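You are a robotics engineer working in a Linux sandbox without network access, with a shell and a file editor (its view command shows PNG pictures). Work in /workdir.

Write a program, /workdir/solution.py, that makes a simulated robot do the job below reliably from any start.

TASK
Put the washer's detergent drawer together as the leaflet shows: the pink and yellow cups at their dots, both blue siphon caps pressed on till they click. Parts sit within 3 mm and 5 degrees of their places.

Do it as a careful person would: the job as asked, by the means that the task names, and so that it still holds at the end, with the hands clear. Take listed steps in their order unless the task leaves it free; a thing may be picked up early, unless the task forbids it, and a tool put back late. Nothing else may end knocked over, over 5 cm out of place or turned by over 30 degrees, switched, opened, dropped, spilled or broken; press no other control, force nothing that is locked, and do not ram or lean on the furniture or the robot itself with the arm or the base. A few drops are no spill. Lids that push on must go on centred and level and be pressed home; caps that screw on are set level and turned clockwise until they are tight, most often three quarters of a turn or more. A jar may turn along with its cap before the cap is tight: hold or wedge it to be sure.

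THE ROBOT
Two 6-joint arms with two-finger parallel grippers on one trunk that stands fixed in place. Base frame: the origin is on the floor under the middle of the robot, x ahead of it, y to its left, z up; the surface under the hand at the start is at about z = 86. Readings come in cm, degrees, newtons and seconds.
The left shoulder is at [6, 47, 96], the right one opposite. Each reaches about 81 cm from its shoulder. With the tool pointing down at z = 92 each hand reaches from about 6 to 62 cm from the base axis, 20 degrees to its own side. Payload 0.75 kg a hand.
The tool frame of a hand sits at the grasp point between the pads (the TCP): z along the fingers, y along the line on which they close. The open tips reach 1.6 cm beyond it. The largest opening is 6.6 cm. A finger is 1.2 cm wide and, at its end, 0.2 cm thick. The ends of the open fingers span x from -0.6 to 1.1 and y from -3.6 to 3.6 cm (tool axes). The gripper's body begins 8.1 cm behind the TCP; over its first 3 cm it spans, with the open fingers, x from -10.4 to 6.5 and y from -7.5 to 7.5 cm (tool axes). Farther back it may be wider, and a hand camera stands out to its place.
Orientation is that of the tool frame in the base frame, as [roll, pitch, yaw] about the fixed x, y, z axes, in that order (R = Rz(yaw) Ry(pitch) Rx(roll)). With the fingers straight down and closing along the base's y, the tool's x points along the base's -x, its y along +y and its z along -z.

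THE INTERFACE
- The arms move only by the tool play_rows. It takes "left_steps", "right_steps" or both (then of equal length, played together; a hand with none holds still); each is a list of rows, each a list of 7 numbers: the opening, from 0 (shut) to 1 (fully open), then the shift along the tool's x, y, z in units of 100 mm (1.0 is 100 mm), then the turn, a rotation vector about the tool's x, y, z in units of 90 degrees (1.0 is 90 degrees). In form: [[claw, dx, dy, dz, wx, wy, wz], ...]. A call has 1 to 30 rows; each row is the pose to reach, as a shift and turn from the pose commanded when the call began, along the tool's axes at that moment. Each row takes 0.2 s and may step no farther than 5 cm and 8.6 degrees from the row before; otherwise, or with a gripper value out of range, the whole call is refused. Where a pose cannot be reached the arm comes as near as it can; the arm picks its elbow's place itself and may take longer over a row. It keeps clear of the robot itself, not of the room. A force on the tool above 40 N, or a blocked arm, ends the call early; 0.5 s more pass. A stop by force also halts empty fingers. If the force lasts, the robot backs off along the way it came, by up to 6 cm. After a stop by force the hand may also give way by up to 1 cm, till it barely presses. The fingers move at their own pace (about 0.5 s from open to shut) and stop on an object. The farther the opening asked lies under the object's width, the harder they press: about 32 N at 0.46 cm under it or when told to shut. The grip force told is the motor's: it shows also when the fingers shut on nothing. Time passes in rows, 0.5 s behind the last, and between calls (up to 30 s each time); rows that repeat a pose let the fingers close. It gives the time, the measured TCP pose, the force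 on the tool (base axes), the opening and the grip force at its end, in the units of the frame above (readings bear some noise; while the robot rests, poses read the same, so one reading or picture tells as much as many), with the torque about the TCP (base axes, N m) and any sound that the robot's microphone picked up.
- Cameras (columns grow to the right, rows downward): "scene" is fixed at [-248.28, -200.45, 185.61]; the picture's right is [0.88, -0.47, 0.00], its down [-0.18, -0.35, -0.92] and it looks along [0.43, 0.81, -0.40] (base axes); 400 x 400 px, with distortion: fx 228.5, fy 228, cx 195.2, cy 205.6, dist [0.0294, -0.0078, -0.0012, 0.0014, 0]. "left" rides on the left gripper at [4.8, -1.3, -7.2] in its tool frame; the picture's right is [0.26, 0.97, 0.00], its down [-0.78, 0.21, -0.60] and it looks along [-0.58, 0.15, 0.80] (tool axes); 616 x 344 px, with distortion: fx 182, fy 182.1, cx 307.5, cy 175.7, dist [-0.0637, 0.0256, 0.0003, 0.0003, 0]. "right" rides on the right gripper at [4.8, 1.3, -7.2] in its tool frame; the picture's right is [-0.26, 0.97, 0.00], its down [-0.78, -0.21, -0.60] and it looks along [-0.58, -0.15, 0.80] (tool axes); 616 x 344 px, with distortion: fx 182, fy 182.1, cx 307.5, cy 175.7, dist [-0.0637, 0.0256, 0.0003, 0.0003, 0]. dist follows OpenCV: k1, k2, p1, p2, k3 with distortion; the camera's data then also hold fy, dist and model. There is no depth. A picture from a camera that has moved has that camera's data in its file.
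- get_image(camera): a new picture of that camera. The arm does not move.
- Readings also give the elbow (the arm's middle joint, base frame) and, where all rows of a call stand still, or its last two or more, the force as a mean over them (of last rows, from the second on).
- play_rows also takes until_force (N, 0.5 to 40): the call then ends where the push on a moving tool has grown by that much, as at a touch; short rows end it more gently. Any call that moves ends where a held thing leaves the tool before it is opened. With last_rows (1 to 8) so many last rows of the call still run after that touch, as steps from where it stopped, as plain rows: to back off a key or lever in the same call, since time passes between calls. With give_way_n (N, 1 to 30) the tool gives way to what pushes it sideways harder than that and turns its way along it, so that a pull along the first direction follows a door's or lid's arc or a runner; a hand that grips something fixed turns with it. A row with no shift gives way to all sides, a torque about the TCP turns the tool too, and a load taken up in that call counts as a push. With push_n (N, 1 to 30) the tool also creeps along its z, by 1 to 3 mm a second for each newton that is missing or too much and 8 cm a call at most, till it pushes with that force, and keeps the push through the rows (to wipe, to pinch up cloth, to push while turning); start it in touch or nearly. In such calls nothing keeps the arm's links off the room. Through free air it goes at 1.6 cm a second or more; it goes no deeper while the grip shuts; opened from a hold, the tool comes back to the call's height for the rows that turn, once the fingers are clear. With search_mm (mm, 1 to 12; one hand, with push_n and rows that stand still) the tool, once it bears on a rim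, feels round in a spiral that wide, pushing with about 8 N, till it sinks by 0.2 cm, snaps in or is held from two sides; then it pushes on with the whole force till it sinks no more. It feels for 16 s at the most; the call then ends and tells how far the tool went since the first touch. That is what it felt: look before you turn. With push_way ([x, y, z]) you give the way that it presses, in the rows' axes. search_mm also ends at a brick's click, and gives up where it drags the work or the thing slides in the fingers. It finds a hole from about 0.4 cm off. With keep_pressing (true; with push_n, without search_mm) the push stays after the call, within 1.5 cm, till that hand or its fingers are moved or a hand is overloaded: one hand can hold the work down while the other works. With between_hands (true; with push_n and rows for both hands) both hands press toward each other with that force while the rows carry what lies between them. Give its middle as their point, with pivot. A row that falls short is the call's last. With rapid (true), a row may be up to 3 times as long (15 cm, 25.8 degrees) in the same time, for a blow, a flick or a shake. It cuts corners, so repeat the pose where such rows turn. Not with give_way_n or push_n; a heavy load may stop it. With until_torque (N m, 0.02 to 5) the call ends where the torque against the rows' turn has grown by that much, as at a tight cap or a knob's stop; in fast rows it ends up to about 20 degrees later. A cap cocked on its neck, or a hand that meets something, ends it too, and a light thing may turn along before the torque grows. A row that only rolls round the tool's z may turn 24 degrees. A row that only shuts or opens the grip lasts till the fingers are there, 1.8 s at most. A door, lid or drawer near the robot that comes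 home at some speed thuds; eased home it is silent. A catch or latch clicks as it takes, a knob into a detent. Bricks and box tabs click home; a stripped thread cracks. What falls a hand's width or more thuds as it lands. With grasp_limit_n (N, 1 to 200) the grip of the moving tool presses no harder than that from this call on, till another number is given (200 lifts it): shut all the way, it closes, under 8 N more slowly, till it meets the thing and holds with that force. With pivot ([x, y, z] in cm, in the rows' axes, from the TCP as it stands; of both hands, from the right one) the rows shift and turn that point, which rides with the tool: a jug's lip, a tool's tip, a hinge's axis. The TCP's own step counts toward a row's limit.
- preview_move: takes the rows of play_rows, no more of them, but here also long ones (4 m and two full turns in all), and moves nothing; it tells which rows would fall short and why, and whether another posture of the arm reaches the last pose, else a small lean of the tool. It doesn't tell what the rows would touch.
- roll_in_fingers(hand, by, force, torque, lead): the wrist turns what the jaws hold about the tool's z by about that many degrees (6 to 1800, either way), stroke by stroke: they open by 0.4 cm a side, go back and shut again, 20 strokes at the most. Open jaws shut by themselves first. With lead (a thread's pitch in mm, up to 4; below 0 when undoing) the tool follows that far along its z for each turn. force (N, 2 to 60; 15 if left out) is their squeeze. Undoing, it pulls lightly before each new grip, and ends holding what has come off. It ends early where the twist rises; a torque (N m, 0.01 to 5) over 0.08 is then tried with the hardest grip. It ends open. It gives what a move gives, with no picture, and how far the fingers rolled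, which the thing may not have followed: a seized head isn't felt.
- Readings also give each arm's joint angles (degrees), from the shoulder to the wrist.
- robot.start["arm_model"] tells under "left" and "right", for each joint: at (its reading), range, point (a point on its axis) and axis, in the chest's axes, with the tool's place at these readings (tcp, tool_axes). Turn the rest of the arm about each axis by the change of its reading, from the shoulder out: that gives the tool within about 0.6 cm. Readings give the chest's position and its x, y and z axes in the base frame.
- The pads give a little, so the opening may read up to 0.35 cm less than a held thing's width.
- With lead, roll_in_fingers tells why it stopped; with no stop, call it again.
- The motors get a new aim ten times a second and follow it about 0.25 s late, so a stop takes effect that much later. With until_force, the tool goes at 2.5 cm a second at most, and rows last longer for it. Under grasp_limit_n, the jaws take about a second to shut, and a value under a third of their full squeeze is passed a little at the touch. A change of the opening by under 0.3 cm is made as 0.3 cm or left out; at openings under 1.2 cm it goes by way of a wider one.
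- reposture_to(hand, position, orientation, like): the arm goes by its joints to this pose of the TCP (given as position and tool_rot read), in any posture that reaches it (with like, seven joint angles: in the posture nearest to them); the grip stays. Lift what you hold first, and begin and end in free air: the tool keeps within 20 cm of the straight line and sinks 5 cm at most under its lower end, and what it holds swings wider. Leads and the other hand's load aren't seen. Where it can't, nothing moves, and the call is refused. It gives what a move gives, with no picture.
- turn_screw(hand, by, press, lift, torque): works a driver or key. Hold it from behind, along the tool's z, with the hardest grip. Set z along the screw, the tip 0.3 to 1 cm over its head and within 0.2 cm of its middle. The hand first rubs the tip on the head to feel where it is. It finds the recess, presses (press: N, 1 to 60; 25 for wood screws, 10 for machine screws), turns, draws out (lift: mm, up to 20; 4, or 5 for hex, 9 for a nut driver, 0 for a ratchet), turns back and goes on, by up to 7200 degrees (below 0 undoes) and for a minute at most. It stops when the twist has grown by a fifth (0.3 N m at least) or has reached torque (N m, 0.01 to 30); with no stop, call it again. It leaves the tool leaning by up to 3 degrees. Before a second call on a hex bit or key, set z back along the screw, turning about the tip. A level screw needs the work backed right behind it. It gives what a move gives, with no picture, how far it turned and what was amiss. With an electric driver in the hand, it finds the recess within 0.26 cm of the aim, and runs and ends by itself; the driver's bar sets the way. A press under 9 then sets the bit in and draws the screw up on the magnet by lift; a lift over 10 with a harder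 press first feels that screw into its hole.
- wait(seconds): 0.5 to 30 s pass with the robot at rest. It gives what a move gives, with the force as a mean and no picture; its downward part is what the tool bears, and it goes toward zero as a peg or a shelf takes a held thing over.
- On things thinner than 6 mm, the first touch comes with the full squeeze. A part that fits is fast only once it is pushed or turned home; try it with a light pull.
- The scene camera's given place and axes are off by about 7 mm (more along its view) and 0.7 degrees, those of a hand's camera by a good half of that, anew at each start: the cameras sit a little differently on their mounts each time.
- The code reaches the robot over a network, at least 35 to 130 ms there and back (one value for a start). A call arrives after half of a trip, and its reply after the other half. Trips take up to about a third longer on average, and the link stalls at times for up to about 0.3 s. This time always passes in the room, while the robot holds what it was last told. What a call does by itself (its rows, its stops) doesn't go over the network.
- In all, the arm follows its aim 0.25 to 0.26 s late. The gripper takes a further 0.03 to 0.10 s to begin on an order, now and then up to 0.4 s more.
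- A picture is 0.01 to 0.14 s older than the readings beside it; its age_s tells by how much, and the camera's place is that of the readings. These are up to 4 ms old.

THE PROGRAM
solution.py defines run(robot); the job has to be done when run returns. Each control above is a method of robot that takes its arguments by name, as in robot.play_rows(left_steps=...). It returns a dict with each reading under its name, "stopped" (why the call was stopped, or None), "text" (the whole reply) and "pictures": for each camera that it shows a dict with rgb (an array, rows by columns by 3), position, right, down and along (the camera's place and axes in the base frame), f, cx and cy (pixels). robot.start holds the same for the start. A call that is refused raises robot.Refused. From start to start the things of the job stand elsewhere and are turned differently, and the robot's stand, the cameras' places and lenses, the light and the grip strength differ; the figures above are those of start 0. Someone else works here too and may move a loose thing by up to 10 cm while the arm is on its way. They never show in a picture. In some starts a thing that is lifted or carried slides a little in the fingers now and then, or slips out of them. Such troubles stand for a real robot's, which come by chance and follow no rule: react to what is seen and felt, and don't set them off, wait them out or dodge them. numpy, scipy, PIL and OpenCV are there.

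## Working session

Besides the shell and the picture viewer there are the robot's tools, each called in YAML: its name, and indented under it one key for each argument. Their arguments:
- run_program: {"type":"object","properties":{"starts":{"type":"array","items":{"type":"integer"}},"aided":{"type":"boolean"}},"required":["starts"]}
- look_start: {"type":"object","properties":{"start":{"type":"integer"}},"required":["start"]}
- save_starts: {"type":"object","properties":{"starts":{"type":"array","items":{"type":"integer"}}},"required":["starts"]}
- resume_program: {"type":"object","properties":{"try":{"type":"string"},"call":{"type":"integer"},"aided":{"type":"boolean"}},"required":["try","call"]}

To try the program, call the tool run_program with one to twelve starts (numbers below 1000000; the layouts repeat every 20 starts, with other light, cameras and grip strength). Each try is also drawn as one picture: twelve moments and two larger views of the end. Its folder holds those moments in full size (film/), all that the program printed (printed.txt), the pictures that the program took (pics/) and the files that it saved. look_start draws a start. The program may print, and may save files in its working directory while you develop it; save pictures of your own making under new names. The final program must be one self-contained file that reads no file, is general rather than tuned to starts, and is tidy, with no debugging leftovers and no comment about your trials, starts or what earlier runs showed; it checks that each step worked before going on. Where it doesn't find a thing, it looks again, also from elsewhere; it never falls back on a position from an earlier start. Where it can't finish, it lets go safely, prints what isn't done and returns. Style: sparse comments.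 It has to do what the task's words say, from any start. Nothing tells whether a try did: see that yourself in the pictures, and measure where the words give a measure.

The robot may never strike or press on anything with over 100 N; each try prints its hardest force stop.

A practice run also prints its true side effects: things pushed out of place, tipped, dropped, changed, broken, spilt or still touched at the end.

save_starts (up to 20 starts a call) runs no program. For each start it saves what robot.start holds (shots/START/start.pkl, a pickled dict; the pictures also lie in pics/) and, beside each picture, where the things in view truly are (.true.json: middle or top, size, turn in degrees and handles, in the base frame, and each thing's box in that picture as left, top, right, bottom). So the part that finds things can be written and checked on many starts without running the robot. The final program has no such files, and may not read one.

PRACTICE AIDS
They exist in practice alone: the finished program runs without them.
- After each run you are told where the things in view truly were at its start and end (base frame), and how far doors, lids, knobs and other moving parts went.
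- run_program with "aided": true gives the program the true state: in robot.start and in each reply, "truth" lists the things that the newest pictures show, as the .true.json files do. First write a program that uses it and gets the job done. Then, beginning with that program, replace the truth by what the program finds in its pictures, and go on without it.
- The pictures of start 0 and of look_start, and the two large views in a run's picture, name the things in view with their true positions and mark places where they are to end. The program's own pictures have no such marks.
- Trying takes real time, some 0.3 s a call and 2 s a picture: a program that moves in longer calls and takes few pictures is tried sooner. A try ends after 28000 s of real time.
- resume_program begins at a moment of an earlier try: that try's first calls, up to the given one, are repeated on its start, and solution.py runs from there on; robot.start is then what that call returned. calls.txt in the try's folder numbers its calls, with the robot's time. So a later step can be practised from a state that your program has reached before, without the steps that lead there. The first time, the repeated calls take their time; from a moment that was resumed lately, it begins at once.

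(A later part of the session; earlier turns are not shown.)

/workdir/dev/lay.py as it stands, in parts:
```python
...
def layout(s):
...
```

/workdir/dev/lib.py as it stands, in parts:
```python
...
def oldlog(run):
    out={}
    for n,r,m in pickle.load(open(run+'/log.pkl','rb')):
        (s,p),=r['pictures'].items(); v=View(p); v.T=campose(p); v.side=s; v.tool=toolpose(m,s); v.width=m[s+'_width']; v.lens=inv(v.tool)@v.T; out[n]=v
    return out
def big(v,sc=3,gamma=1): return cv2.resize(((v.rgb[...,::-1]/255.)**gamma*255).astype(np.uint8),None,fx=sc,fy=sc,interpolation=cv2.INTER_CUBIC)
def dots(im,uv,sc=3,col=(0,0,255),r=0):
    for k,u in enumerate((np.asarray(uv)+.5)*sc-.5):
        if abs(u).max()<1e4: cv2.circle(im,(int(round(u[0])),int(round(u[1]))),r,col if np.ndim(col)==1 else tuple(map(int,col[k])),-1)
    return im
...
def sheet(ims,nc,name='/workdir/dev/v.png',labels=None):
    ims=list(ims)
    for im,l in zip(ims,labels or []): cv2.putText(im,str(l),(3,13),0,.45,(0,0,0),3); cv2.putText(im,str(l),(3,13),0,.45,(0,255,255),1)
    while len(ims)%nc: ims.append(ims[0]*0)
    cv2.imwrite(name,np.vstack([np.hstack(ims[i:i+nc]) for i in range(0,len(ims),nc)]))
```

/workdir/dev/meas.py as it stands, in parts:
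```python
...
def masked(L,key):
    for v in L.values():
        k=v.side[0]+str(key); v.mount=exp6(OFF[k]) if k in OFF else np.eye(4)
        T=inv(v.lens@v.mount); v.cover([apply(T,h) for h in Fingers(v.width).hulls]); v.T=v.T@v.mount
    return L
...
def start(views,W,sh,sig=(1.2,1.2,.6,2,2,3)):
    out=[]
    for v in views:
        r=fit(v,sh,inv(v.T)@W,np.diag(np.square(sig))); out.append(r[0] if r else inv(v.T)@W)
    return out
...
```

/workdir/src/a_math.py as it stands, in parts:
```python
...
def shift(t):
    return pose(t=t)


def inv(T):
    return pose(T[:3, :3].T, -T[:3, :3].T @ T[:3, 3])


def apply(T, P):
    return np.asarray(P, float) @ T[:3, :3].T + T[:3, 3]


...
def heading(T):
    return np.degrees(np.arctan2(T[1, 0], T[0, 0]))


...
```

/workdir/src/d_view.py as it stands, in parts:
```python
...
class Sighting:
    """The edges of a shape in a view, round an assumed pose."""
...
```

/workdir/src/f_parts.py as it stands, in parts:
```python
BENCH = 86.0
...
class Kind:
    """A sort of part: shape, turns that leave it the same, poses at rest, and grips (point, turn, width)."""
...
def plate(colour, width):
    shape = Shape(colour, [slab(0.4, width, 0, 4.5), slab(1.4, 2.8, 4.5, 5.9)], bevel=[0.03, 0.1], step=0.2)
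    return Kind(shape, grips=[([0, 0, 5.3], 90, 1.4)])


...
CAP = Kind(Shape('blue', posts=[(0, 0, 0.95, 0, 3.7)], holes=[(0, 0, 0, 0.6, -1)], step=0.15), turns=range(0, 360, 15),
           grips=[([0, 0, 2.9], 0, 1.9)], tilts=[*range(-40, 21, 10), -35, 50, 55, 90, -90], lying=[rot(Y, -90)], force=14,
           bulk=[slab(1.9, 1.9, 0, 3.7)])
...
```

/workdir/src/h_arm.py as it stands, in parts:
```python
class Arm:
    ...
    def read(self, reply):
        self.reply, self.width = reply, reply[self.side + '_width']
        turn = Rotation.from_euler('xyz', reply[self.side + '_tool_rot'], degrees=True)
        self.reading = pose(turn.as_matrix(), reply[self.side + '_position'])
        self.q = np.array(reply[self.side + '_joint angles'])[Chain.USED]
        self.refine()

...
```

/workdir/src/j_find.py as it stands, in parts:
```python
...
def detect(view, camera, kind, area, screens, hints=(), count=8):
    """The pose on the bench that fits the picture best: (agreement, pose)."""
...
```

```bash
cd /workdir; cat src/g_belief.py src/h_arm.py src/i_plan.py src/j_find.py
```

```text
class Belief:
    """One Kalman filter over the arms' errors and the poses of all things."""
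    NOISE = spread(0.02, 0.02, 0.02, 0.15, 0.15, 0.15)

    def __init__(self):
        self.x, self.P = np.zeros(0), np.zeros((0, 0))

    def slot(self, cov):
        self.x, self.P = np.r_[self.x, np.zeros(len(cov))], block_diag(self.P, cov)
        return np.arange(len(self.x) - len(cov), len(self.x))

    def fade(self, slot, keep, cov):
        self.x[slot] *= keep
        self.P[slot] *= keep
        self.P[:, slot] *= keep
        self.P[np.ix_(slot, slot)] += cov

    def slope(self, model, slots):
        T, J = model(), np.zeros((6, len(self.x)))
        for k in np.unique(slots):
            self.x[k] += 1e-3
            J[:, k] = log6(inv(T) @ model()) / 1e-3
            self.x[k] -= 1e-3
        return T, J

    def expect(self, model, slots):
        T, J = self.slope(model, slots)
        return T, J @ self.P @ J.T + self.NOISE

    def absorb(self, model, slots, T, H, pull):
        before = self.x.copy()
        for _ in range(2):
            now, J = self.slope(model, slots)
            gain = self.P @ J.T @ np.linalg.inv(np.eye(6) + H @ (J @ self.P @ J.T + self.NOISE))
            self.x = before + gain @ (pull - H @ (log6(inv(T) @ now) - J @ (self.x - before)))
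        self.P = self.P - gain @ H @ J @ self.P
        self.P = (self.P + self.P.T) / 2


class Thing:
    """A part whose pose is held relative to its carrier: the bench (None), a hand or another thing."""

    def __init__(self, name, kind, belief):
        self.name, self.kind, self.belief = name, kind, belief
        self.slot = belief.slot(np.eye(6))
        self.base = self.carrier = None

    def local(self):
        return self.base @ exp6(self.belief.x[self.slot])

    def pose(self):
        return self.carrier.pose() @ self.local() if self.carrier else self.local()

    def slots(self):
        return np.r_[self.slot, self.carrier.slots()] if self.carrier else self.slot

    def put(self, local, carrier, *sigmas):
        self.base, self.carrier = local, carrier
        self.doubt(*sigmas, keep=0)

    def doubt(self, *sigmas, keep=1):
        """Add uncertainty, given along the carrier's axes."""
        R = block_diag(self.base[:3, :3], self.base[:3, :3])
        self.belief.fade(self.slot, keep, R.T @ spread(*sigmas) @ R)


class Arm:
    """One arm: where it truly is, and moves that allow for the sag and friction of its joints."""
    PLAY = np.array([0.12, 0.2, 0.25, 0.5, 0.3, 0.3])

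    def __init__(self, robot, side, belief):
        start = robot.start
        self.robot, self.side, self.belief = robot, side, belief
        self.chain = Chain(start['arm_model'][side], start['chest position'])
        self.offsets = belief.slot(spread(*[1.6] * 6))
        self.play = belief.slot(spread(*self.PLAY))
        self.mount = belief.slot(spread(0.3, 0.3, 0.5, 0.3, 0.3, 0.3))
        self.read(start)
        self.lens = inv(self.reading) @ self.camera_of(start['pictures'][side])
        self.opening, self.lag, self.travelled = min(self.width, 6.6), np.zeros((2, 6)), 0
        self.command = None

    @staticmethod
    def camera_of(picture):
        u, _, v = np.linalg.svd(np.array([picture['right'], picture['down'], picture['along']]).T)
        return pose(u @ v, picture['position'])

    def read(self, reply):
        self.reply, self.width = reply, reply[self.side + '_width']
        turn = Rotation.from_euler('xyz', reply[self.side + '_tool_rot'], degrees=True)
        self.reading = pose(turn.as_matrix(), reply[self.side + '_position'])
        self.q = np.array(reply[self.side + '_joint angles'])[Chain.USED]
        self.refine()

    def refine(self):
        exact = self.chain.ik(self.reading)
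        if exact is not None and np.abs(exact - self.q).max() < 8:
            self.q = exact

    def bias(self):
        return self.belief.x[self.offsets] + self.belief.x[self.play]

    def angles(self):
        return self.q + self.bias()

    def pose(self):
        return self.chain.fk(self.angles())

    def slots(self):
        return np.r_[self.offsets, self.play]

    def eye(self):
        return self.lens @ exp6(self.belief.x[self.mount])

    def camera(self):
        return self.pose() @ self.eye()

    def softness(self, q):
        """Sag and friction of each joint in degrees."""
        elbow, wrist, _ = self.chain.joints(q)
        inner, outer = [np.hypot(*(p - self.chain.shoulder)[:2]) for p in (elbow, wrist)]
        return np.array([0, 0.0235 * outer, 0.02 * (outer - inner), 0, 0, 0]), np.array([0.25, 0.0135 * outer, 0.35, 0.16, 0.18, 0.25])

    def anchor(self):
        """Give the arm an absolute order, so that its commanded pose is known again."""
        for rise in (0.3, 1.5, 4):
            T = shift(rise * Z) @ self.reading
            q = self.chain.ik(T)
            try:
                if q is not None:
                    self.read(self.robot.reposture_to(
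                        hand=self.side, position=T[:3, 3].tolist(), like=self.reply[self.side + '_joint angles'],
                        orientation=Rotation.from_matrix(T[:3, :3]).as_euler('xyz', degrees=True).tolist()))
                    self.command = q
                    return
            except self.robot.Refused:
                pass
        self.command = self.q - self.softness(self.q)[0]

    def send(self, commands, **options):
        origin = inv(self.chain.fk(self.command))
        rows = [[self.opening / 6.6, *(log6(origin @ self.chain.fk(q)) / [10, 10, 10, 90, 90, 90]).tolist()] for q in commands]
        before = self.q
        self.read(self.robot.play_rows(**{self.side + '_steps': rows}, **options))
        self.travelled += np.abs(self.q - before).sum()
        self.command = commands[-1]
        if self.reply['stopped']:
            self.command = None
        return not self.reply['stopped']

    def follow(self, path, stride=3.2, hold=0, free=True):
        """Go through the true joint angles in path, by at most stride (cm) a row."""
        if self.command is None:
            self.anchor()
        here, commands = self.q, []
        sag, friction = self.softness(here)
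        way = np.clip((self.command - here + sag + self.lag.mean(0)) / np.maximum(friction - (self.lag[1] - self.lag[0]) / 2, 0.05), -1, 1)
        for goal in np.array(path) - self.bias():
            probes = [self.chain.fk(here + (goal - here) * f) for f in np.linspace(0, 1, 7)]
            steps = np.array([log6(inv(a) @ b) for a, b in zip(probes, probes[1:])])
            rows = 6 * max(np.linalg.norm(steps[:, :3], axis=1).max() / stride, np.linalg.norm(steps[:, 3:], axis=1).max() / min(5.5, 4 * stride))
            rows = max(1, int(np.ceil(rows)))
            for k in range(1, rows + 1):
                q = here + (goal - here) * k / rows
                sag, friction = self.softness(q)
                way = np.clip(way + (goal - here) / rows / 0.06, -1, 1)
                commands.append(q - sag + friction * way - (self.lag[0] * (1 - way) + self.lag[1] * (1 + way)) / 2)
            here, last = goal, goal - here
        commands += commands[-1:] * hold
        for k in range(0, len(commands), 24):
            if not self.send(commands[k:k + 24]):
                return False
        miss = self.q - here
        if free:
            side = (way > 0).astype(int), np.arange(6)
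            self.lag[side] += 0.3 * np.clip(miss, -0.5, 0.5) * (np.abs(way) == 1) * (np.abs(last) > 0.1)
        if np.abs(miss).max() > 4:
            self.command = None
        return True

    def line(self, *poses, stride=1.0, hold=0, free=True):
        """Move the tool in straight lines through true poses."""
        path, here = [], self.pose()
        for T in poses:
            d = log6(inv(here) @ T)
            n = max(1, int(np.ceil(max(np.linalg.norm(d[:3]) / stride, np.linalg.norm(d[3:]) / 4) * 1.1)))
            path += [self.chain.ik(between(here, T, k / n)) for k in range(1, n + 1)]
            here = T
        if any(q is None for q in path):
            raise Trouble('a pose is out of reach')
        return self.follow(path, stride, hold, free)

    def fingers(self, opening, **options):
        if self.command is None:
            self.anchor()
        self.opening = min(opening, 6.6)
        return self.send([self.command] * 2, **options)

    def picture(self):
        picture = self.robot.get_image(camera=self.side)['pictures'][self.side]
        self.reading = self.camera_of(picture) @ inv(self.lens)
        self.refine()
        keep = np.exp(-0.01 - self.travelled / 60)
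        self.belief.fade(self.play, keep, (1 - keep ** 2) * spread(*self.PLAY))
        self.travelled = 0
        return View(picture)


class Trouble(Exception):
    pass


def hand_points(opening):
    """Points on the fingers and the gripper's body in the tool frame, and the room each needs."""
    fingers = [[x, side * (opening / 2 + y), 1.6 - t] for t in (0, 0.5, 1, 1.5, 2, 2.7, 3.4, 4.2, 5, 6, 7, 8, 9) for side in (-1, 1)
               for x in (-0.07 - 0.35 * t, 0.39, 0.84 + 0.21 * t + 0.8 * (t > 5.5)) for y in (0, min(0.26 + 0.41 * t, 2.8))]
    body = [[x, y, z] for x0, x1, half, z0, z1 in ((-2.6, 2.4, 7.6, -10.1, -7.6), (-10.8, -3, 3, -13.7, -9.7), (3, 6.6, 2, -9.2, -7.1))
            for x in np.linspace(x0, x1, int((x1 - x0) / 1.5) + 2) for y in np.linspace(-half, half, int(half / 0.75) + 2) for z in (z0, z1)]
    return np.array(fingers + body), np.r_[[0.05] * len(fingers), [0.6] * len(body)]


hand_points = lru_cache(None)(hand_points)


class Scene:
    """Obstacles: (kind, pose) pairs, the bench, and the tall clutter behind the work."""

    def __init__(self, items, back):
        self.items, self.back = items, back
        self.solids = [(inv(T), apply(T, kind.middle), kind.radius, kind.bulk) for kind, T in items]

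    def plus(self, items):
        return Scene(self.items + items, self.back)

    def gaps(self, P, cap=3.0):
        gap = np.minimum(cap, np.maximum(self.back + 11 - P[:, 0], P[:, 2] - BENCH - 18))
        for to_local, middle, radius, boxes in self.solids:
            near = np.linalg.norm(P - middle, axis=1) < radius + cap
            if near.any():
                gap[near] = np.minimum(gap[near], gap_to(apply(to_local, P[near]), boxes))
        return gap

    def room(self, chain, q, opening):
        """Clearance of the fingers, and of the rest of the arm, beyond what they need."""
        elbow, wrist, T = chain.joints(q)
        points, need = hand_points(round(opening, 1))
        P = apply(T, points)
        gap = np.minimum(self.gaps(P), P[:, 2] - BENCH - 0.1) - need
        links = np.vstack([wrist + np.linspace(0, 8, 4)[:, None] * T[:3, 2], np.linspace(wrist, elbow, 8)])
        return gap[need < 0.5].min(), min(gap[need > 0.5].min(), self.gaps(links, 8.0).min() - 4.5)


def strain(chain, q):
    """How awkward a posture is; infinite where the arm cannot work in it."""
    if q is None or (q < chain.limits[:, 0] + 5).any() or (q > chain.limits[:, 1] - 5).any():
        return np.inf
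    bend = q[2] - chain.crook
    if not 22 < bend < 140 or q[4] < 14 or abs(q[3]) > 100:
        return np.inf
    return (max(0, 55 - bend) / 20) ** 2 + (q[3] / 70) ** 2 + (max(0, abs(q[5]) - 110) / 40) ** 2 + (max(0, 35 - q[4]) / 15) ** 2


class Grasp:
    """Where the tool is in a part's frame, leaning by tilt about the line on which the fingers close."""

    def __init__(self, kind, point, turn, width, tilt):
        R = rot(Z, turn) @ rot(Y, 180 - tilt)
        self.tool = pose(R, point - R @ [0.35, 0, 0.95])
        self.width, self.tilt = width, tilt
        self.opening, self.release = min(6.6, width + kind.slack), width + 0.5


@lru_cache(None)
def grasps(kind):
    return [Grasp(kind, np.array(point, float), turn, width, tilt) for point, turn, width in kind.grips for tilt in kind.tilts]


def best_end(arm, grasp, poses, scene, opening, rise):
    """The least awkward of some equal poses of a part for this arm and grasp: (cost, pose)."""
    options = []
    for T in poses:
        tool = T @ grasp.tool
        if abs(tool[2, 1]) < 0.2 and tool[2, 2] < -0.5:
            low = arm.chain.ik(tool)
            if strain(arm.chain, low) < np.inf:
                high = arm.chain.ik(shift(rise * Z) @ tool)
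                cost = (strain(arm.chain, low) + strain(arm.chain, high)) / 2 + (angle(tool[:3, 2], -Z) / 35) ** 2
                options.append((cost + 60 * tool[2, 1] ** 2, T, low, high))
    best = np.inf, None
    for cost, T, low, high in sorted(options, key=lambda option: option[0]):
        if cost < best[0] and scene is None:
            return cost, T
        if cost < best[0]:
            fingers, body = scene.room(arm.chain, low, opening)
            cost += 3 * max(0, 1.2 - body) + 3 * max(0, 0.5 - fingers)
            if min(fingers, body) > 0 and cost < best[0] and min(scene.room(arm.chain, high, opening)) > 0:
                best = cost, T
    return best


def agreement(kind, found, screens):
    """How well a fit explains the picture, from 0 to 1: edges met in the worst direction, times the colour's fill."""
    T, _, _, share, seen = found
    view = seen.view
    power = seen.weight[:, None] * seen.J[:, :3] ** 2
    slack = 0.03 * power.sum()
    worst = ((seen.met @ power + slack * share) / (power.sum(0) + slack)).min()
    C = apply(T, kind.core)
    uv = view.project(C)[None]
    shown = view.open_at(uv)[0]
    for S, boxes in screens:
        shown[shown] &= ~hidden(apply(inv(S), C[shown]), inv(S)[:3, 3], boxes)
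    fill = view.pick(view.tone[kind.shape.colour], uv)[0][shown].mean() if shown.any() else 0.5
    return (share + worst) / 2 * (0.4 + 0.6 * ramp(fill, 0.1, 0.7))


def edge_maps(view, tone):
    """Edge strength in eight directions, where the given colour is near."""
    scale = 1 / (8 * (view.smooth.mean(2, keepdims=True) + 25))
    gx, gy = [cv2.Sobel(view.smooth, cv2.CV_32F, *order) * scale for order in ((1, 0), (0, 1))]
    near, maps = 0.15 + 0.85 * cv2.dilate(tone, np.ones((3, 3))), []
    gx, gy = [2 * g - g.mean(2, keepdims=True) * 1.42 for g in (gx, gy)]
    whole = (gx ** 2 + gy ** 2).sum(2)
    for a in np.arange(8) * np.pi / 8:
        power = ((np.cos(a) * gx + np.sin(a) * gy) ** 2).sum(2)
        maps.append((power / (whole + 1e-9)) ** 5 * power / (power + 0.03 ** 2) * near)
    return np.array(maps, np.float32)


def candidates(view, camera, kind, area, screens, count):
    """Poses on the bench, within area, where the picture could show the kind, best first."""
    to_camera, unexplained = inv(camera), view.free.copy()
    for S, boxes in screens:
        for box in boxes.reshape(-1, 3, 2):
            corners = apply(S, np.stack(np.meshgrid(*box), -1).reshape(-1, 3))
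            if corners[:, 2].min() > 1:
                cv2.fillConvexPoly(unexplained, cv2.convexHull(view.project(corners).round().astype(np.int32)), 0)
    tone = view.tone[kind.shape.colour] * unexplained
    maps, step, found = edge_maps(view, tone), np.clip(kind.radius / 7, 0.35, 1.8), []
    wide = lru_cache(None)(lambda r: np.array([cv2.GaussianBlur(cv2.dilate(m, np.ones((2 * r + 1,) * 2)), (0, 0), 0.6 * r) for m in maps]))
    cells = np.mgrid[area[0]:area[1]:step, area[2]:area[3]:step, 0:1].reshape(3, -1).T
    for rest in kind.rests:
        C = apply(to_camera, cells + apply(rest, kind.middle))
        uv = view.project(C).round().astype(int)
        inside = (C[:, 2] > 3) & (uv >= 0).all(1) & (uv < view.size).all(1)
        spots = cells[inside][cv2.dilate(tone, np.ones((5, 5)))[uv[inside, 1], uv[inside, 0]] > 0.5]
        upright = tipped(rest) < 1
        period = 360 / len(kind.turns) if upright else 360
        tiles = np.floor(spots[:, :2] / max(8, kind.radius * 1.3)) @ [1000, 1]
        for tile in np.unique(tiles):
            group = spots[tiles == tile]
            middle = group.mean(0)
            distance = np.linalg.norm(camera[:3, 3] - middle - BENCH * Z)
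            field = wide(int(np.clip(0.5 * step * view.focal[0] / distance + 0.5, 1, 6)))
            for yaw in np.arange(0, period, min(20, np.degrees(step / kind.radius))):
                T = shift(middle) @ spin(yaw) @ rest
                P, along, _, sort, _ = kind.shape.outline(apply(inv(T), camera[:3, 3]))
                take = np.flatnonzero(sort != CREASE)
                take = take[np.linspace(0, len(take) - 1, 70).astype(int)]
                C = apply(to_camera @ T, P[take])
                tangent = view.project(apply(to_camera @ T, P[take] + 0.05 * along[take])) - view.project(C)
                way = np.round(np.arctan2(tangent[:, 0], -tangent[:, 1]) * 8 / np.pi).astype(int) % 8
                u, v = np.moveaxis(view.project(C + ((group - middle) @ camera[:3, :3])[:, None]).round().astype(int), 2, 0)
                shown = (u >= 0) & (u < view.size[0]) & (v >= 0) & (v < view.size[1])
                u, v = u * shown, v * shown
                weight = shown * unexplained[v, u] * np.linalg.norm(tangent, axis=1)
                score = (field[way, v, u] * weight).sum(1) / (0.75 * weight.sum(1) + 0.25 * np.linalg.norm(tangent, axis=1).sum())
                found += [(score[k], shift(group[k] - middle) @ T) for k in np.argsort(-score)[:2]]
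    chosen = []
    for _, T in sorted(found, key=lambda item: -item[0]):
        if len(chosen) < count and all(apart(kind, T, other) > 2.5 * step for other in chosen):
            chosen.append(T)
    return chosen


def apart(kind, A, B):
    """How far two poses of a kind differ at its corners, at most."""
    corners = kind.skin[[0, -1]]
    return min(np.linalg.norm(apply(A @ turn, corners) - apply(B, corners), axis=1).max() for turn in kind.turns)


def detect(view, camera, kind, area, screens, hints=(), count=8):
    """The pose on the bench that fits the picture best: (agreement, pose)."""
    best, step = (0, None), np.clip(kind.radius / 7, 0.5, 1.5)
    for T in [*hints, *candidates(view, camera, kind, area, screens, count)]:
        R = block_diag(T[:3, :3], T[:3, :3])
        cov = R.T @ spread(step, step, 0.4, 1.5, 1.5, np.degrees(step / kind.radius)) @ R
        found = fit(view, kind.shape, inv(camera) @ T, cov, screens)
        if found:
            whole = len(kind.shape.outline(inv(found[0])[:3, 3])[0])
            score = agreement(kind, found, screens) * min(1, 0.45 + found[4].count / whole)
            if score > best[0]:
                best = score, camera @ found[0]
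    return best
```

```bash
cd /workdir; cat dev/lib.py dev/lay.py dev/p1.py dev/e4.py dev/build.sh; sed -n 1,30p dev/meas.py; ls runs/010_start2 runs/010_start2/pics; cat shots/0/pics/*right.true.json | head -60
```

```text
import glob,pickle,json,sys,os,time
for f in sorted(glob.glob('/workdir/src/*.py')): exec(compile(open(f).read(),f,'exec'))
np.set_printoptions(precision=3,suppress=True,linewidth=200)
def campose(p):
    R=np.array([p['right'],p['down'],p['along']]).T; u,_,v=np.linalg.svd(R); return pose(u@v,p['position'])
def toolpose(r,s): return pose(Rotation.from_euler('xyz',r[s+'_tool_rot'],degrees=True).as_matrix(),r[s+'_position'])
def oldlog(run):
    out={}
    for n,r,m in pickle.load(open(run+'/log.pkl','rb')):
        (s,p),=r['pictures'].items(); v=View(p); v.T=campose(p); v.side=s; v.tool=toolpose(m,s); v.width=m[s+'_width']; v.lens=inv(v.tool)@v.T; out[n]=v
    return out
def big(v,sc=3,gamma=1): return cv2.resize(((v.rgb[...,::-1]/255.)**gamma*255).astype(np.uint8),None,fx=sc,fy=sc,interpolation=cv2.INTER_CUBIC)
def dots(im,uv,sc=3,col=(0,0,255),r=0):
    for k,u in enumerate((np.asarray(uv)+.5)*sc-.5):
        if abs(u).max()<1e4: cv2.circle(im,(int(round(u[0])),int(round(u[1]))),r,col if np.ndim(col)==1 else tuple(map(int,col[k])),-1)
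    return im
def overlay(v,seen,sc=3,im=None,r=1):
    im=big(v,sc) if im is None else im
    m=getattr(seen,'met',np.ones(seen.count))
    return dots(im,seen.uv,sc,np.where((m>.25)[:,None],[0,200,0],[0,0,255]),r)
def crop(im,c,w,h):
    im=cv2.copyMakeBorder(im,h,h,w,w,0); x,y=int(np.clip(c[0],0,im.shape[1]-2*w))+w-w//2,int(np.clip(c[1],0,im.shape[0]-2*h))+h-h//2; return im[y:y+h,x:x+w].copy()
def sheet(ims,nc,name='/workdir/dev/v.png',labels=None):
    ims=list(ims)
    for im,l in zip(ims,labels or []): cv2.putText(im,str(l),(3,13),0,.45,(0,0,0),3); cv2.putText(im,str(l),(3,13),0,.45,(0,255,255),1)
    while len(ims)%nc: ims.append(ims[0]*0)
    cv2.imwrite(name,np.vstack([np.hstack(ims[i:i+nc]) for i in range(0,len(ims),nc)]))
exec(open('dev/meas.py').read())
KIND={'detergent drawer shell':('shell',SHELL),'softener cup':('pink',CUPS['pink']),'bleach cup':('yellow',CUPS['yellow']),'cup cover':('cover',COVER),'front panel':('panel',PANEL),'siphon cap':('cap',CAP),'drying block':('block',BLOCK),'detergent drawer leaflet':('leaflet',LEAFLET),'liquid gate':('gate',GATE),'strainer plate':('strainer',STRAINER)}
def true_pose(o):
    n,k=KIND[o['name']]; x,y,z=o['centre']
    if n=='leaflet': return at(x,y,o['yaw']+90,0)@pose(rot(Y,20),[-9.65,0,86])
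    if n=='cap' and o['tilt']>45: return at(x,y,o['yaw'],0)@k.rests[1]
    return at(x,y,o['yaw'],o['foot_top_z'][0])
def layout(s):
    d={}
    for c in ('left','right','scene'):
        for o in json.load(open(f'shots/{s}/pics/000_{c}.true.json'))['things']:
            if o['name'] in KIND: d[(o['name'],tuple(o['centre']))]=o
    out={}
    for o in d.values():
        n,k=KIND[o['name']]
        if n=='cap': n+='1' if 'cap1' not in out else '2'
        out[n]=(k,true_pose(o))
    out.setdefault('cover',(COVER,at(56,-11,-90))); out.setdefault('leaflet',(LEAFLET,at(43,-40,0,0)@pose(rot(Y,20),[-9.65,0,86])))
    return out
class A_: pass
ARMS=[]
st=pickle.load(open('shots/0/start.pkl','rb'))
for sd in ('left','right'):
    a=A_(); a.side=sd; a.chain=Chain(st['arm_model'][sd],st['chest position']); ARMS.append(a)
exec(open('dev/lay.py').read())
SEAT={'pink':shift((DOTS[0],CHANNEL,FLOOR)),'yellow':shift((DOTS[1],CHANNEL,FLOOR)),'cap1':shift((DOTS[0],CHANNEL,1)),'cap2':shift((DOTS[1],CHANNEL,1)),'cover':shift((-2.65,CHANNEL,4.65)),'gate':shift((-1.55,-3,FLOOR)),'strainer':shift((9.15,CHANNEL,FLOOR)),'panel':shift((-11.75,0,0))}
for s in range(20):
    Lo=layout(s); back=apply(Lo['shell'][1],SHELL.skin)[:,0].max(); line=f'{s:2d}'
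    for n in SEAT:
        if n not in Lo: continue
        k,T=Lo[n]; sc=Scene(list(Lo.values()),back); goal=Lo['shell'][1]@SEAT[n]; sc2=Scene([v for m,v in Lo.items() if m!=n],back); txt=''
        best=np.inf
        for a in ARMS:
            c=np.array([[best_end(a,g,[T@S for S in k.turns],sc,g.opening,3)[0],best_end(a,g,[goal@S for S in k.turns],sc2,g.release,5.8)[0]] for g in grasps(k)])
            txt+=''.join(a.side[0].upper() if x<np.inf else '.' for x in c.min(0))+' '; best=min(best,c.sum(1).min())
        line+=f' |{n[:4]} {txt}{best:3.0f}'; Lo[n]=(k,goal)
    print(line)

import pickle
def run(robot):
    B=Belief(); L,R=[Arm(robot,s,B) for s in ('left','right')]; log=[]
    def tool(p,yaw=0,tilt=0): return pose(rot(Z,yaw)@rot(Y,180-tilt),p)
    for a in (L,R):
        p=a.pose()[:3,3].copy(); p[2]=118; a.line(pose(a.pose()[:3,:3],p),stride=3)
    for k,(x,t) in enumerate(((30,3),(38,5))):
        for a,y in ((L,18),(R,-14)):
            a.follow([a.chain.ik(tool([x,y,119 if k==0 else 116],0,t))],hold=1); log.append((f'{a.side}{k}',robot.get_image(camera=a.side),a.reply))
    pickle.dump(log,open('log.pkl','wb'))
#!/bin/bash
# usage: dev/build.sh [extra files]; concatenates src + extras into solution.py
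cd /workdir; cat src/*.py "$@" > solution.py; python3 -m py_compile solution.py
exec(open('dev/lib.py').read())
from scipy.optimize import least_squares
_,OFF=pickle.load(open('dev/fing.pkl','rb'))
def masked(L,key):
    for v in L.values():
        k=v.side[0]+str(key); v.mount=exp6(OFF[k]) if k in OFF else np.eye(4)
        T=inv(v.lens@v.mount); v.cover([apply(T,h) for h in Fingers(v.width).hulls]); v.T=v.T@v.mount
    return L
def measure(views,Ts,make,par,free,rounds=4,screens=None):
    """alternate: sightings with current shape, then joint linear solve for poses and dimensions"""
    par=dict(par); screens=screens or [()]*len(views)
    for it in range(rounds):
        sh=make(par); seen=[]; rows=[]; n=len(free)
        Hs=np.zeros((n+6*len(views),)*2); gs=np.zeros(len(Hs))
        var=[make({**par,k:par[k]+.002}) for k in free]
        for i,(v,T) in enumerate(zip(views,Ts)):
            sn=Sighting(v,sh,T,[(T@S,b) for S,b in screens[i]]); R=4 if it<rounds-2 else 2; sn.scan(R); seen.append(sn)
            P=sh.edges[sn.index,:3]; Jd=np.zeros((sn.count,n))
            for k,s2 in enumerate(var):
                if len(s2.edges)==len(sh.edges): dP=s2.edges[sn.index,:3]-P; dP+= (s2.edges[sn.index,12]-sh.edges[sn.index,12])[:,None]*0
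                else:
                    from scipy.spatial import cKDTree
                    dP=s2.edges[cKDTree(s2.edges[:,:12]).query(sh.edges[sn.index,:12])[1],:3]-P
                Jd[:,k]=(sn.J[:,:3]*dP).sum(1)/.002
                if len(s2.edges)==len(sh.edges): Jd[:,k]+=(sh.edges[sn.index,13]==1)*(s2.edges[sn.index,12]-sh.edges[sn.index,12])/.002*np.linalg.norm(sn.J[:,:3],axis=1)
            rows.append(np.hstack([Jd,sn.J]))
        x=np.zeros(len(Hs))
        for wd in (R*.6,R*.4,.8,.7):
            Hs[:]=np.diag(np.r_[[30]*n,[3,3,3,.2,.2,.2]*len(views)]); gs[:]=0
            for i,(sn,J) in enumerate(zip(seen,rows)):
runs/010_start2:
calls.txt
film
film.png
log.pkl
pics
printed.txt
solution.py

runs/010_start2/pics:
000_left.json
000_left.png
000_right.json
000_right.png
000_scene.json
000_scene.png
007_left.json
007_left.png
010_right.json
010_right.png
012_left.json
012_left.png
014_right.json
014_right.png
{"time_s": 0.0, "things": [{"name": "detergent drawer shell", "centre": [48.5, 22.6, 88.6], "size": [22.9, 12.0, 5.2], "yaw": 88.0, "tilt": 0, "foot_top_z": [86.0, 91.2], "box": [451, 143, 606, 164]}, {"name": "softener cup", "centre": [34.9, 24.5, 87.7], "size": [4.6, 5.6, 3.4], "yaw": 176.0, "tilt": 0, "foot_top_z": [86.0, 89.4], "box": [491, 85, 579, 129]}, {"name": "bleach cup", "centre": [33.2, 16.6, 87.7], "size": [4.6, 5.6, 3.4], "yaw": -88.0, "tilt": 0, "foot_top_z": [86.0, 89.4], "box": [444, 81, 505, 130]}, {"name": "liquid gate", "centre": [36.2, -11.6, 89.4], "size": [1.4, 5.3, 5.9], "yaw": -114.0, "tilt": 0, "foot_top_z": [86.5, 92.4], "box": [281, 134, 294, 173]}, {"name": "strainer plate", "centre": [34.4, -15.8, 89.4], "size": [1.4, 5.6, 5.9], "yaw": -114.0, "tilt": 0, "foot_top_z": [86.5, 92.4], "box": [251, 128, 267, 167]}, {"name": "cup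 cover", "centre": [52.3, -8.6, 87.2], "size": [15.7, 6.2, 2.4], "yaw": -95.0, "tilt": 0, "foot_top_z": [86.0, 88.4], "box": [283, 197, 356, 221]}, {"name": "front panel", "centre": [44.2, -10.3, 89.5], "size": [2.3, 14.0, 7.0], "yaw": 2.0, "tilt": 0, "foot_top_z": [86.0, 93.0], "box": [264, 172, 345, 209]}, {"name": "siphon cap", "centre": [32.1, 9.7, 86.9], "size": [1.9, 1.9, 3.7], "yaw": -28.0, "tilt": 90, "foot_top_z": [86.0, 87.9], "box": [407, 90, 435, 118]}, {"name": "siphon cap", "centre": [36.7, -0.5, 86.9], "size": [1.9, 1.9, 3.7], "yaw": -27.0, "tilt": 90, "foot_top_z": [86.0, 87.9], "box": [345, 129, 365, 153]}, {"name": "drying block", "centre": [35.3, -13.7, 86.8], "size": [8.0, 6.6, 1.7], "yaw": -114.0, "tilt": 0, "foot_top_z": [86.0, 87.7], "box": [252, 119, 304, 167]}, {"name": "bath thermometer", "centre": [60.0, 30.6, 86.8], "size": [11.8, 4.0, 1.6], "yaw": -90.0, "tilt": 0, "foot_top_z": [86.0, 87.6]}, {"name": "battery tester", "centre": [62.0, -1.0, 87.9], "size": [10.0, 6.0, 3.8], "yaw": -90.0, "tilt": 0, "foot_top_z": [86.0, 89.8], "box": [334, 223, 377, 250]}, {"name": "denture", "centre": [63.8, 12.2, 86.7], "size": [6.6, 5.1, 1.9], "yaw": -75.0, "tilt": 0, "foot_top_z": [85.8, 87.7]}, {"name": "detergent drawer leaflet", "centre": [43.4, -43.7, 99.3], "size": [42.0, 19.3, 26.5], "yaw": -90.0, "tilt": 0, "foot_top_z": [86.0, 112.5], "box": [-334, 133, 262, 491]}, {"name": "top middle right bench drawer", "centre": [49.0, 8.4, 71.1], "handles": [[27.3, 8.4, 73.5]], "moves": "slides", "axis": [-1.0, 0.0, 0.0], "now": 0.0, "shut_open": [0.0, 36.8], "box": [279, 57, 488, 100]}, {"name": "brush head", "centre": [73.8, 20.0, 107.5], "moves": "turns", "axis": [1.0, 0.0, 0.0], "pivot": [74.3, 20.0, 107.5], "now": -0.0, "shut_open": [0.0, 360.0]}]}
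```

View /workdir/start0/pics/000_right.png

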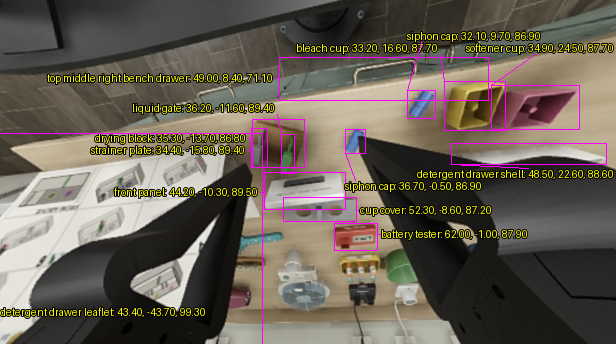

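View /workdir/start0/pics/000_left.png

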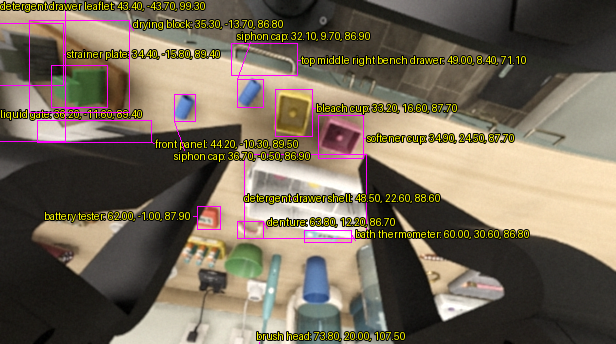

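```bash
cd /workdir; sed -n 30,80p dev/meas.py; cat > dev/d1.py <<'E'
exec(open('dev/lay.py').read())
ims=[];lab=[]
for s in (2,4,15):
    L=masked(oldlog(f'runs/010_start{s}'),s)
    for n in ('left1','right0'):
        ims.append(big(L[n],1.3)); lab.append(f'{s} {n}')
sheet(ims,2,labels=lab)
E
python3 dev/d1.py
```

```text
            for i,(sn,J) in enumerate(zip(seen,rows)):
                ix=np.r_[:n,n+6*i:n+6*i+6]; pull=sn.strength*np.exp(-.5*((sn.offset-(J@x[ix])[:,None])/wd)**2); k=np.arange(sn.count),pull.argmax(1); w=pull[k]*sn.weight; sn.met=pull[k]
                Hs[np.ix_(ix,ix)]+=J.T@(w[:,None]*J); gs[ix]+=J.T@(w*sn.offset[k])
            x=np.linalg.solve(Hs,gs)
        for k,d in zip(free,x): par[k]+=d
        Ts=[T@exp6(x[n+6*i:][:6]) for i,T in enumerate(Ts)]
    sd=np.sqrt(np.diag(np.linalg.inv(Hs)))[:n]
    print({k:f'{par[k]:.2f}~{s:.2f}' for k,s in zip(free,sd)},[round(float(np.average(s.met,weights=s.weight)),2) for s in seen])
    return par,Ts,seen
def show(views,seen,nc=3,w=500,h=400,sc=4,labels=None):
    sheet([crop(overlay(v,s,sc),np.median(s.uv,0)*sc,w,h) for v,s in zip(views,seen)],nc,labels=labels)
def start(views,W,sh,sig=(1.2,1.2,.6,2,2,3)):
    out=[]
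    for v in views:
        r=fit(v,sh,inv(v.T)@W,np.diag(np.square(sig))); out.append(r[0] if r else inv(v.T)@W)
    return out
def at(x,y,yaw,z=86): return pose(rot(Z,yaw),(x,y,z))
def ortho(v,T,origin,ex,ey,rx,ry,ppc=80,gamma=1,stretch=True):
    xs=np.arange(rx[0],rx[1],1/ppc); ys=np.arange(ry[1],ry[0],-1/ppc)
    P=np.array(origin)+xs[None,:,None]*np.array(ex)+ys[:,None,None]*np.array(ey)
    uv=v.project(apply(T,P)).astype(np.float32); im=cv2.remap(v.rgb[...,::-1].copy(),uv[...,0],uv[...,1],cv2.INTER_CUBIC)
    if stretch:
        lo,hi=np.percentile(im[im>50] if (im>50).any() else im,(1,99.5)); im=(np.clip((im-lo*.8)/(hi-lo*.8),0,1)*255).astype(np.uint8)
    for x in np.arange(np.ceil(rx[0]*2)/2,rx[1],.5):
        u=int(round((x-rx[0])*ppc))
        if x%(1 if ppc>40 else 2)==0: cv2.putText(im,f'{x:.0f}',(u-5,26),0,0.4,(0,0,255),1)
        for y in np.arange(np.ceil(ry[0]*2)/2,ry[1],.5):
            if ppc>40 or (x%2==0 and y%2==0): cv2.drawMarker(im,(u,int(round((ry[1]-y)*ppc))),(0,0,255),0,5 if x%1==0 and y%1==0 else 2,1)
    for y in range(int(np.ceil(ry[0])),int(ry[1])+1): cv2.putText(im,str(y),(0,int((ry[1]-y)*ppc)+4),0,0.4,(0,0,255),1)
    return im
def shell(p):
    w=p['w']
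    return Shape('pale',tray(p['x0'],11.45,6,5.2,w,p['zf'])+[[p['x0'],11.45,p['yd']-w/2,p['yd']+w/2,0,p['hd']],[p['xc']-w/2,p['xc']+w/2,p['yd'],6,0,p['hc']],
      [-11.45,p['xf'],-p['yf'],p['yf'],0,p['hf']],[p['xf'],p['x0'],-p['yn'],p['yn'],0,p['hf']]],
      dots=[(p['xp'],p['yp'],p['zf']+.02,p['rd']),(p['xp']+7,p['yp'],p['zf']+.02,p['rd'])],bevel=.06,corner=0,step=.3)
SP=dict(w=.3,x0=-10.6,zf=.3,yd=-.2,hd=5.2,xc=5.06,hc=5.2,xf=-11.15,yf=4.2,hf=5.0,yn=3.4,xp=-6.17,yp=2.83,rd=1.48)
```

View /workdir/dev/v.png

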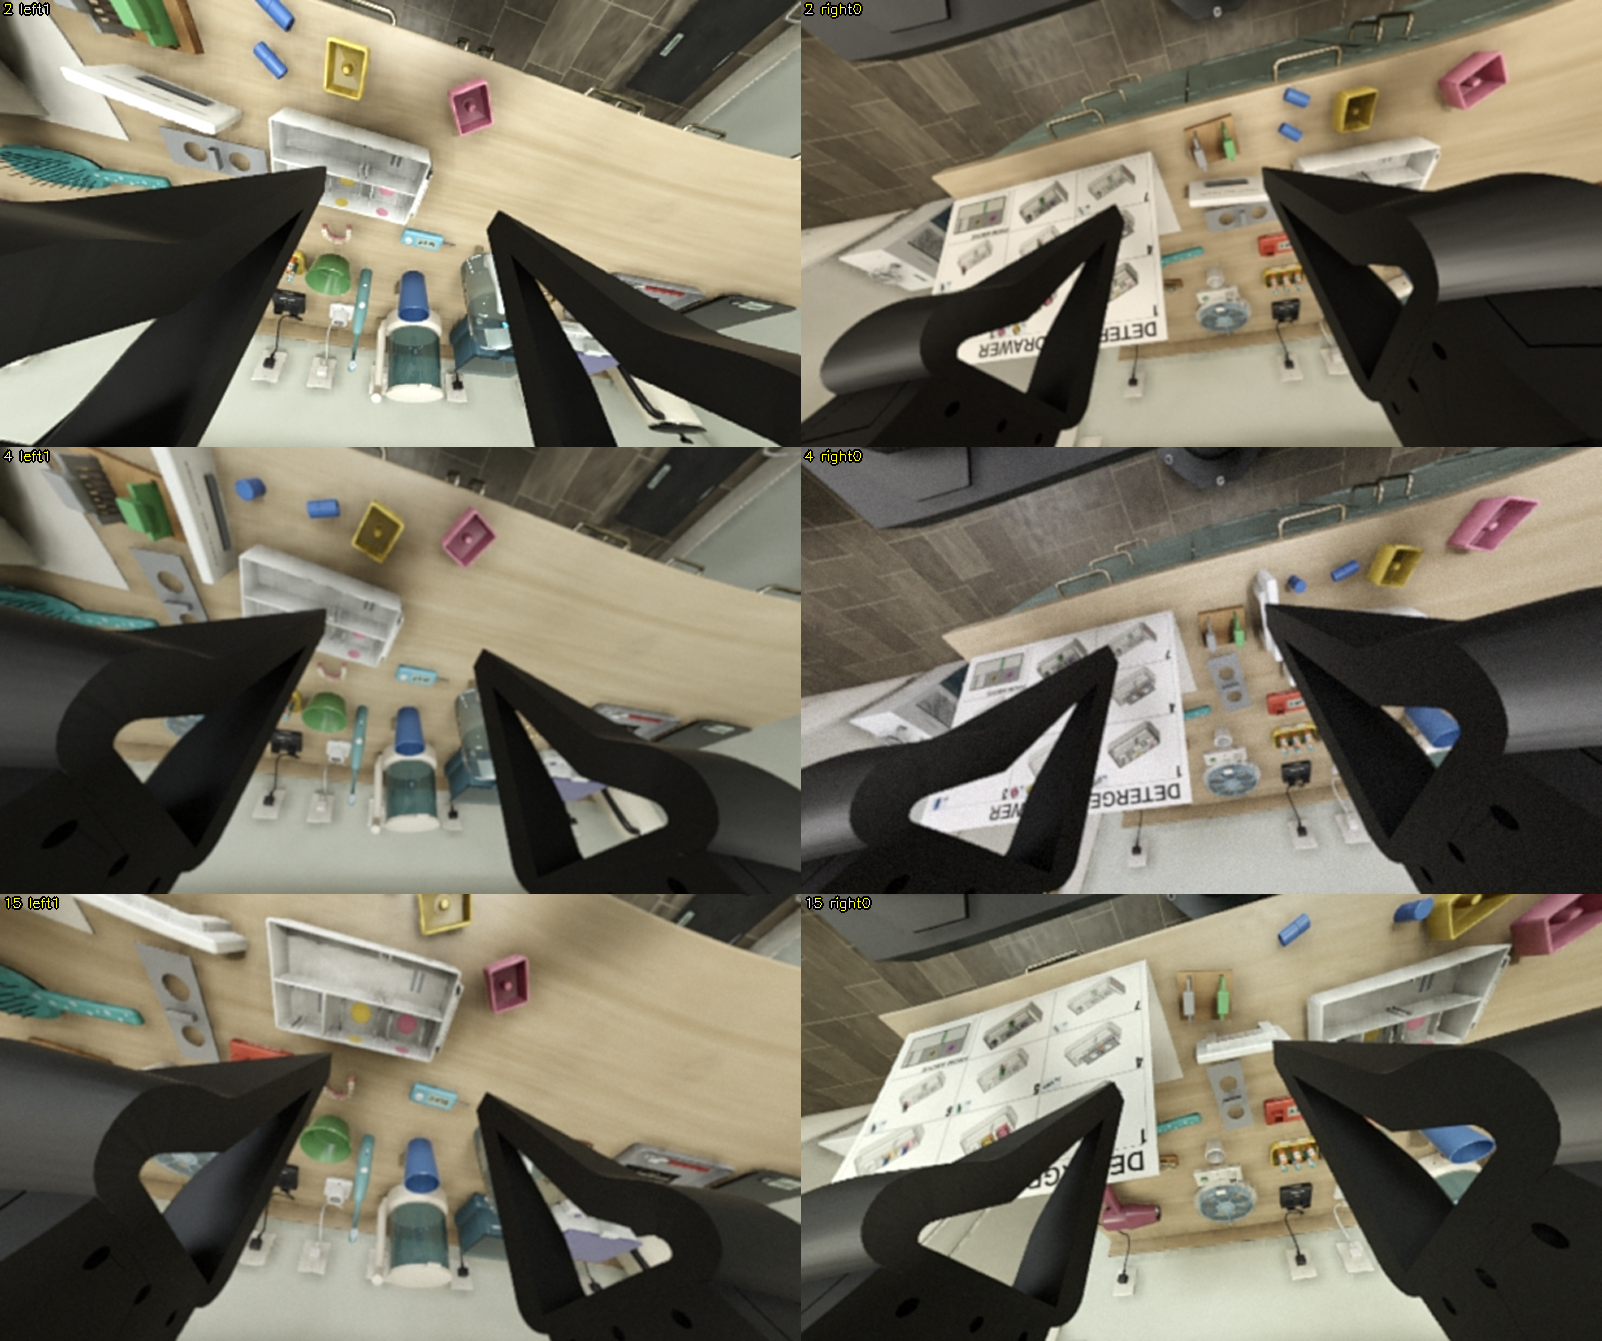

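```bash
cd /workdir; python3 - <<'E'
exec(open('dev/lay.py').read())
for s in range(20):
    st=pickle.load(open(f'shots/{s}/start.pkl','rb')); Lo=layout(s)
    def d(n):
        if n not in Lo: return '      ?     '
        T=Lo[n][1]; return f'{T[0,3]:3.0f},{T[1,3]:3.0f},{heading(T):4.0f}'
    print(s,np.round(st['left_position']).astype(int),np.round(st['right_position']).astype(int),'|',' | '.join(n[:3]+d(n) for n in ('shell','cover','panel','block','leaflet')))
E
```

```text
0 [ 30  19 108] [ 28  -6 108] | she 48, 23,  88 | cov 52, -9, -95 | pan 44,-10,   2 | blo 35,-14,-114 | lea 34,-44,   0
1 [ 37  38 113] [ 29  -2 108] | she 42, 22, -95 | cov 45,  1, -95 | pan 38, -3,   0 | blo 32,  0, -91 | lea 29,-34,  -1
2 [ 30  18 112] [ 34 -70 107] | she 52, 13, -91 | cov 56,-11, -90 | pan 48,-11,  -8 | blo 39,-12, -85 | lea 39,-44,   0
3 [ 30  18 108] [ 27 -10 108] | she 43, 16,-101 | cov 44,-12, -91 | pan 38, -5,   1 | blo 31,-14,-104 | lea 30,-43,  -1
4 [ 31  17 108] [ 27 -11 108] | she 54, 10, -97 | cov 59,-13,-175 | pan 44, -5, -88 | blo 45,-12, -94 | lea 39,-42,  -1
5 [ 26  13 108] [ 28  -7 108] | she 41, 13, -89 | cov 51,-12,   0 | pan 40,-12,   4 | blo 30, -8,-110 | lea 29,-44,   0
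6 [ 28   7 108] [ 26 -12 108] | she 47,  8, -86 | cov 51,-15, -89 | pan 43,-16, -11 | blo 34,-20, -79 | lea 33,-49,   0
7 [ 27  10 108] [ 27 -11 108] | she 44,  8,  90 | cov 46,-18, -90 | pan 38,-14,   9 | blo 29,-12, -91 | lea 28,-48,   1
8 [ 26  13 108] [ 31 -16 108] | she 43,  8, -98 | cov 46,-16, -91 | pan 39,-14,   1 | blo 30,-18, -82 | lea 29,-48,  -3
9 [ 31  16 108] [ 31 -17 108] | she 43, 10, -99 | cov 46,-12, -90 | pan 40,-13,   0 | blo 31,-15, -78 | lea 29,-44,   0
10 [ 31  17 108] [ 26 -12 112] | she 44, 13, -89 | cov 46,-11, -87 | pan 38,-13,  -1 | blo 31,-11, -74 | lea 27,-44,   3
11 [ 38  27 108] [ 29  -3 108] | she 49, 20, -90 | cov 50, -8, -90 | pan 43, -9,  -1 | blo 36, -4, -86 | lea 33,-40,   0
12 [ 27  11 108] [ 27  -9 108] | she 48, 12, -91 | cov 51,-12, -90 | pan 44,-12,  -6 | blo 36,-14, -89 | lea 34,-44,   0
13 [ 27  11 108] [ 31 -18 108] | she 44,  8, -94 | cov 46,-16, -81 | pan 36,-17,   6 | blo 29,-21, -95 | lea 29,-49,   0
14 [ 27  10 112] [ 31 -17 108] | she 49,  6, -91 | cov 51,-18, -92 | pan 43,-18,   6 | blo 35,-18, -89 | lea 34,-48,   0
15 [ 26  13 112] [ 27 -11 108] | she 42, 14, -86 | cov 52,-12,-176 | pan 40, -9, 178 | blo 33,-13,-102 | lea 26,-41,   1
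16 [ 35  23 108] [ 26 -12 108] | she 43, 17, -94 | cov 46,-11, -92 | pan 39,-12,   5 | blo 32,-15, -90 | lea 29,-44,   0
17 [ 26  12 113] [ 27  -9 108] | she 45, 11, -92 | cov 46,-12, -90 | pan 38,-13,   0 | blo 30,-15, -88 | lea 28,-44,   4
18 [ 29  21 113] [ 29  -4 108] | she 49, 16, -83 | cov 51, -8, -90 | pan 43, -7,  -7 | blo 36, -5, -79 | lea 31,-38,  -2
19 [ 35  23 108] [ 28  -8 108] | she 54, 17, -83 | cov 62, -6,-178 | pan 47, -4,  -2 | blo 38, -7, -88 | lea 38,-37,   0
```

```bash
cd /workdir; python3 - <<'E'
import re
s=open('src/f_parts.py').read()
s=s.replace("""    return Kind(shape, grips=[([0, 0, 5.3], 90, 1.4)])
""","""    kind = Kind(shape, grips=[([0, 0, 5.3], 90, 1.4)])
    kind.rests[0] = shift([0, 0, BENCH + 0.5])
    return kind
""")
open('src/f_parts.py','w').write(s)
E
cat > dev/d2.py <<'E'
exec(open('dev/lay.py').read())
import multiprocessing as mp
ORDER=['shell','leaflet','pink','yellow','panel','cap1','cap2','gate','block','cover','strainer']
def one(a):
    s,n=a
    L=masked(oldlog(f'runs/010_start{s}'),s); Lo=layout(s); v=L[n]; cam=v.T.copy(); screens=[]; out=f'{s} {n}:'; im=big(v,1.3); t0=time.time()
    for name in ORDER:
        k=Lo[name][0] if name in Lo else CAP
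        area=(15,60,-60,-25) if name=='leaflet' else (18,68,-28,48)
        sc,T=detect(v,cam,k,area,screens)
        if T is None: out+=f' {name[:4]} -'; continue
        c=[m for m in Lo if Lo[m][0] is k]
        e=min([np.linalg.norm((apply(T,k.middle)-apply(Lo[m][1],k.middle))) for m in c] or [99])
        out+=f' {name[:4]} {sc:.2f}/{e:.0f}'
        if sc>0.3:
            screens.append((inv(cam)@T,k.bulk if name!='leaflet' else k.shape.boxes))
        sn=Sighting(v,k.shape,inv(cam)@T); dots(im,sn.uv,1.3,(0,200,0) if sc>.3 else (0,0,255))
    return out+f' t={time.time()-t0:.0f}',im
if __name__=='__main__':
    jobs=[(s,n) for s in map(int,sys.argv[1].split(',')) for n in sys.argv[2].split(',')]
    cv2.setNumThreads(1)
    with mp.Pool(2) as p: R=p.map(one,jobs)
    for o,_ in R: print(o)
    sheet([im for _,im in R][:6],2,labels=jobs)
E
OMP_NUM_THREADS=1 python3 dev/d2.py 2,4,15 left1,right1
```

```text
2 left1: shel 0.57/0 leaf 0.23/18 pink 0.62/1 yell 0.68/1 pane 0.54/1 cap1 0.67/1 cap2 0.62/0 gate 0.47/1 bloc 0.61/1 cove 0.78/2 stra 0.41/44 t=8
2 right1: shel 0.44/2 leaf 0.34/5 pink 0.42/40 yell 0.61/1 pane 0.63/2 cap1 0.54/1 cap2 0.48/1 gate 0.48/1 bloc 0.57/2 cove 0.77/1 stra 0.33/40 t=8
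4 left1: shel 0.52/2 leaf 0.09/14 pink 0.54/2 yell 0.50/2 pane 0.54/2 cap1 0.71/2 cap2 0.60/2 gate 0.44/3 bloc 0.39/4 cove 0.72/2 stra 0.35/23 t=8
4 right1: shel 0.48/2 leaf 0.29/1 pink 0.37/44 yell 0.56/2 pane 0.63/1 cap1 0.63/2 cap2 0.58/2 gate 0.49/1 bloc 0.67/1 cove 0.79/2 stra 0.33/22 t=8
15 left1: shel 0.52/1 leaf - pink 0.56/1 yell 0.49/1 pane 0.57/1 cap1 0.30/42 cap2 0.14/41 gate 0.26/39 bloc 0.21/32 cove 0.75/1 stra 0.39/25 t=7
15 right1: shel 0.45/1 leaf 0.29/7 pink 0.36/42 yell 0.25/46 pane 0.66/0 cap1 0.08/29 cap2 0.08/29 gate 0.55/0 bloc 0.64/0 cove 0.49/1 stra 0.38/48 t=7
```

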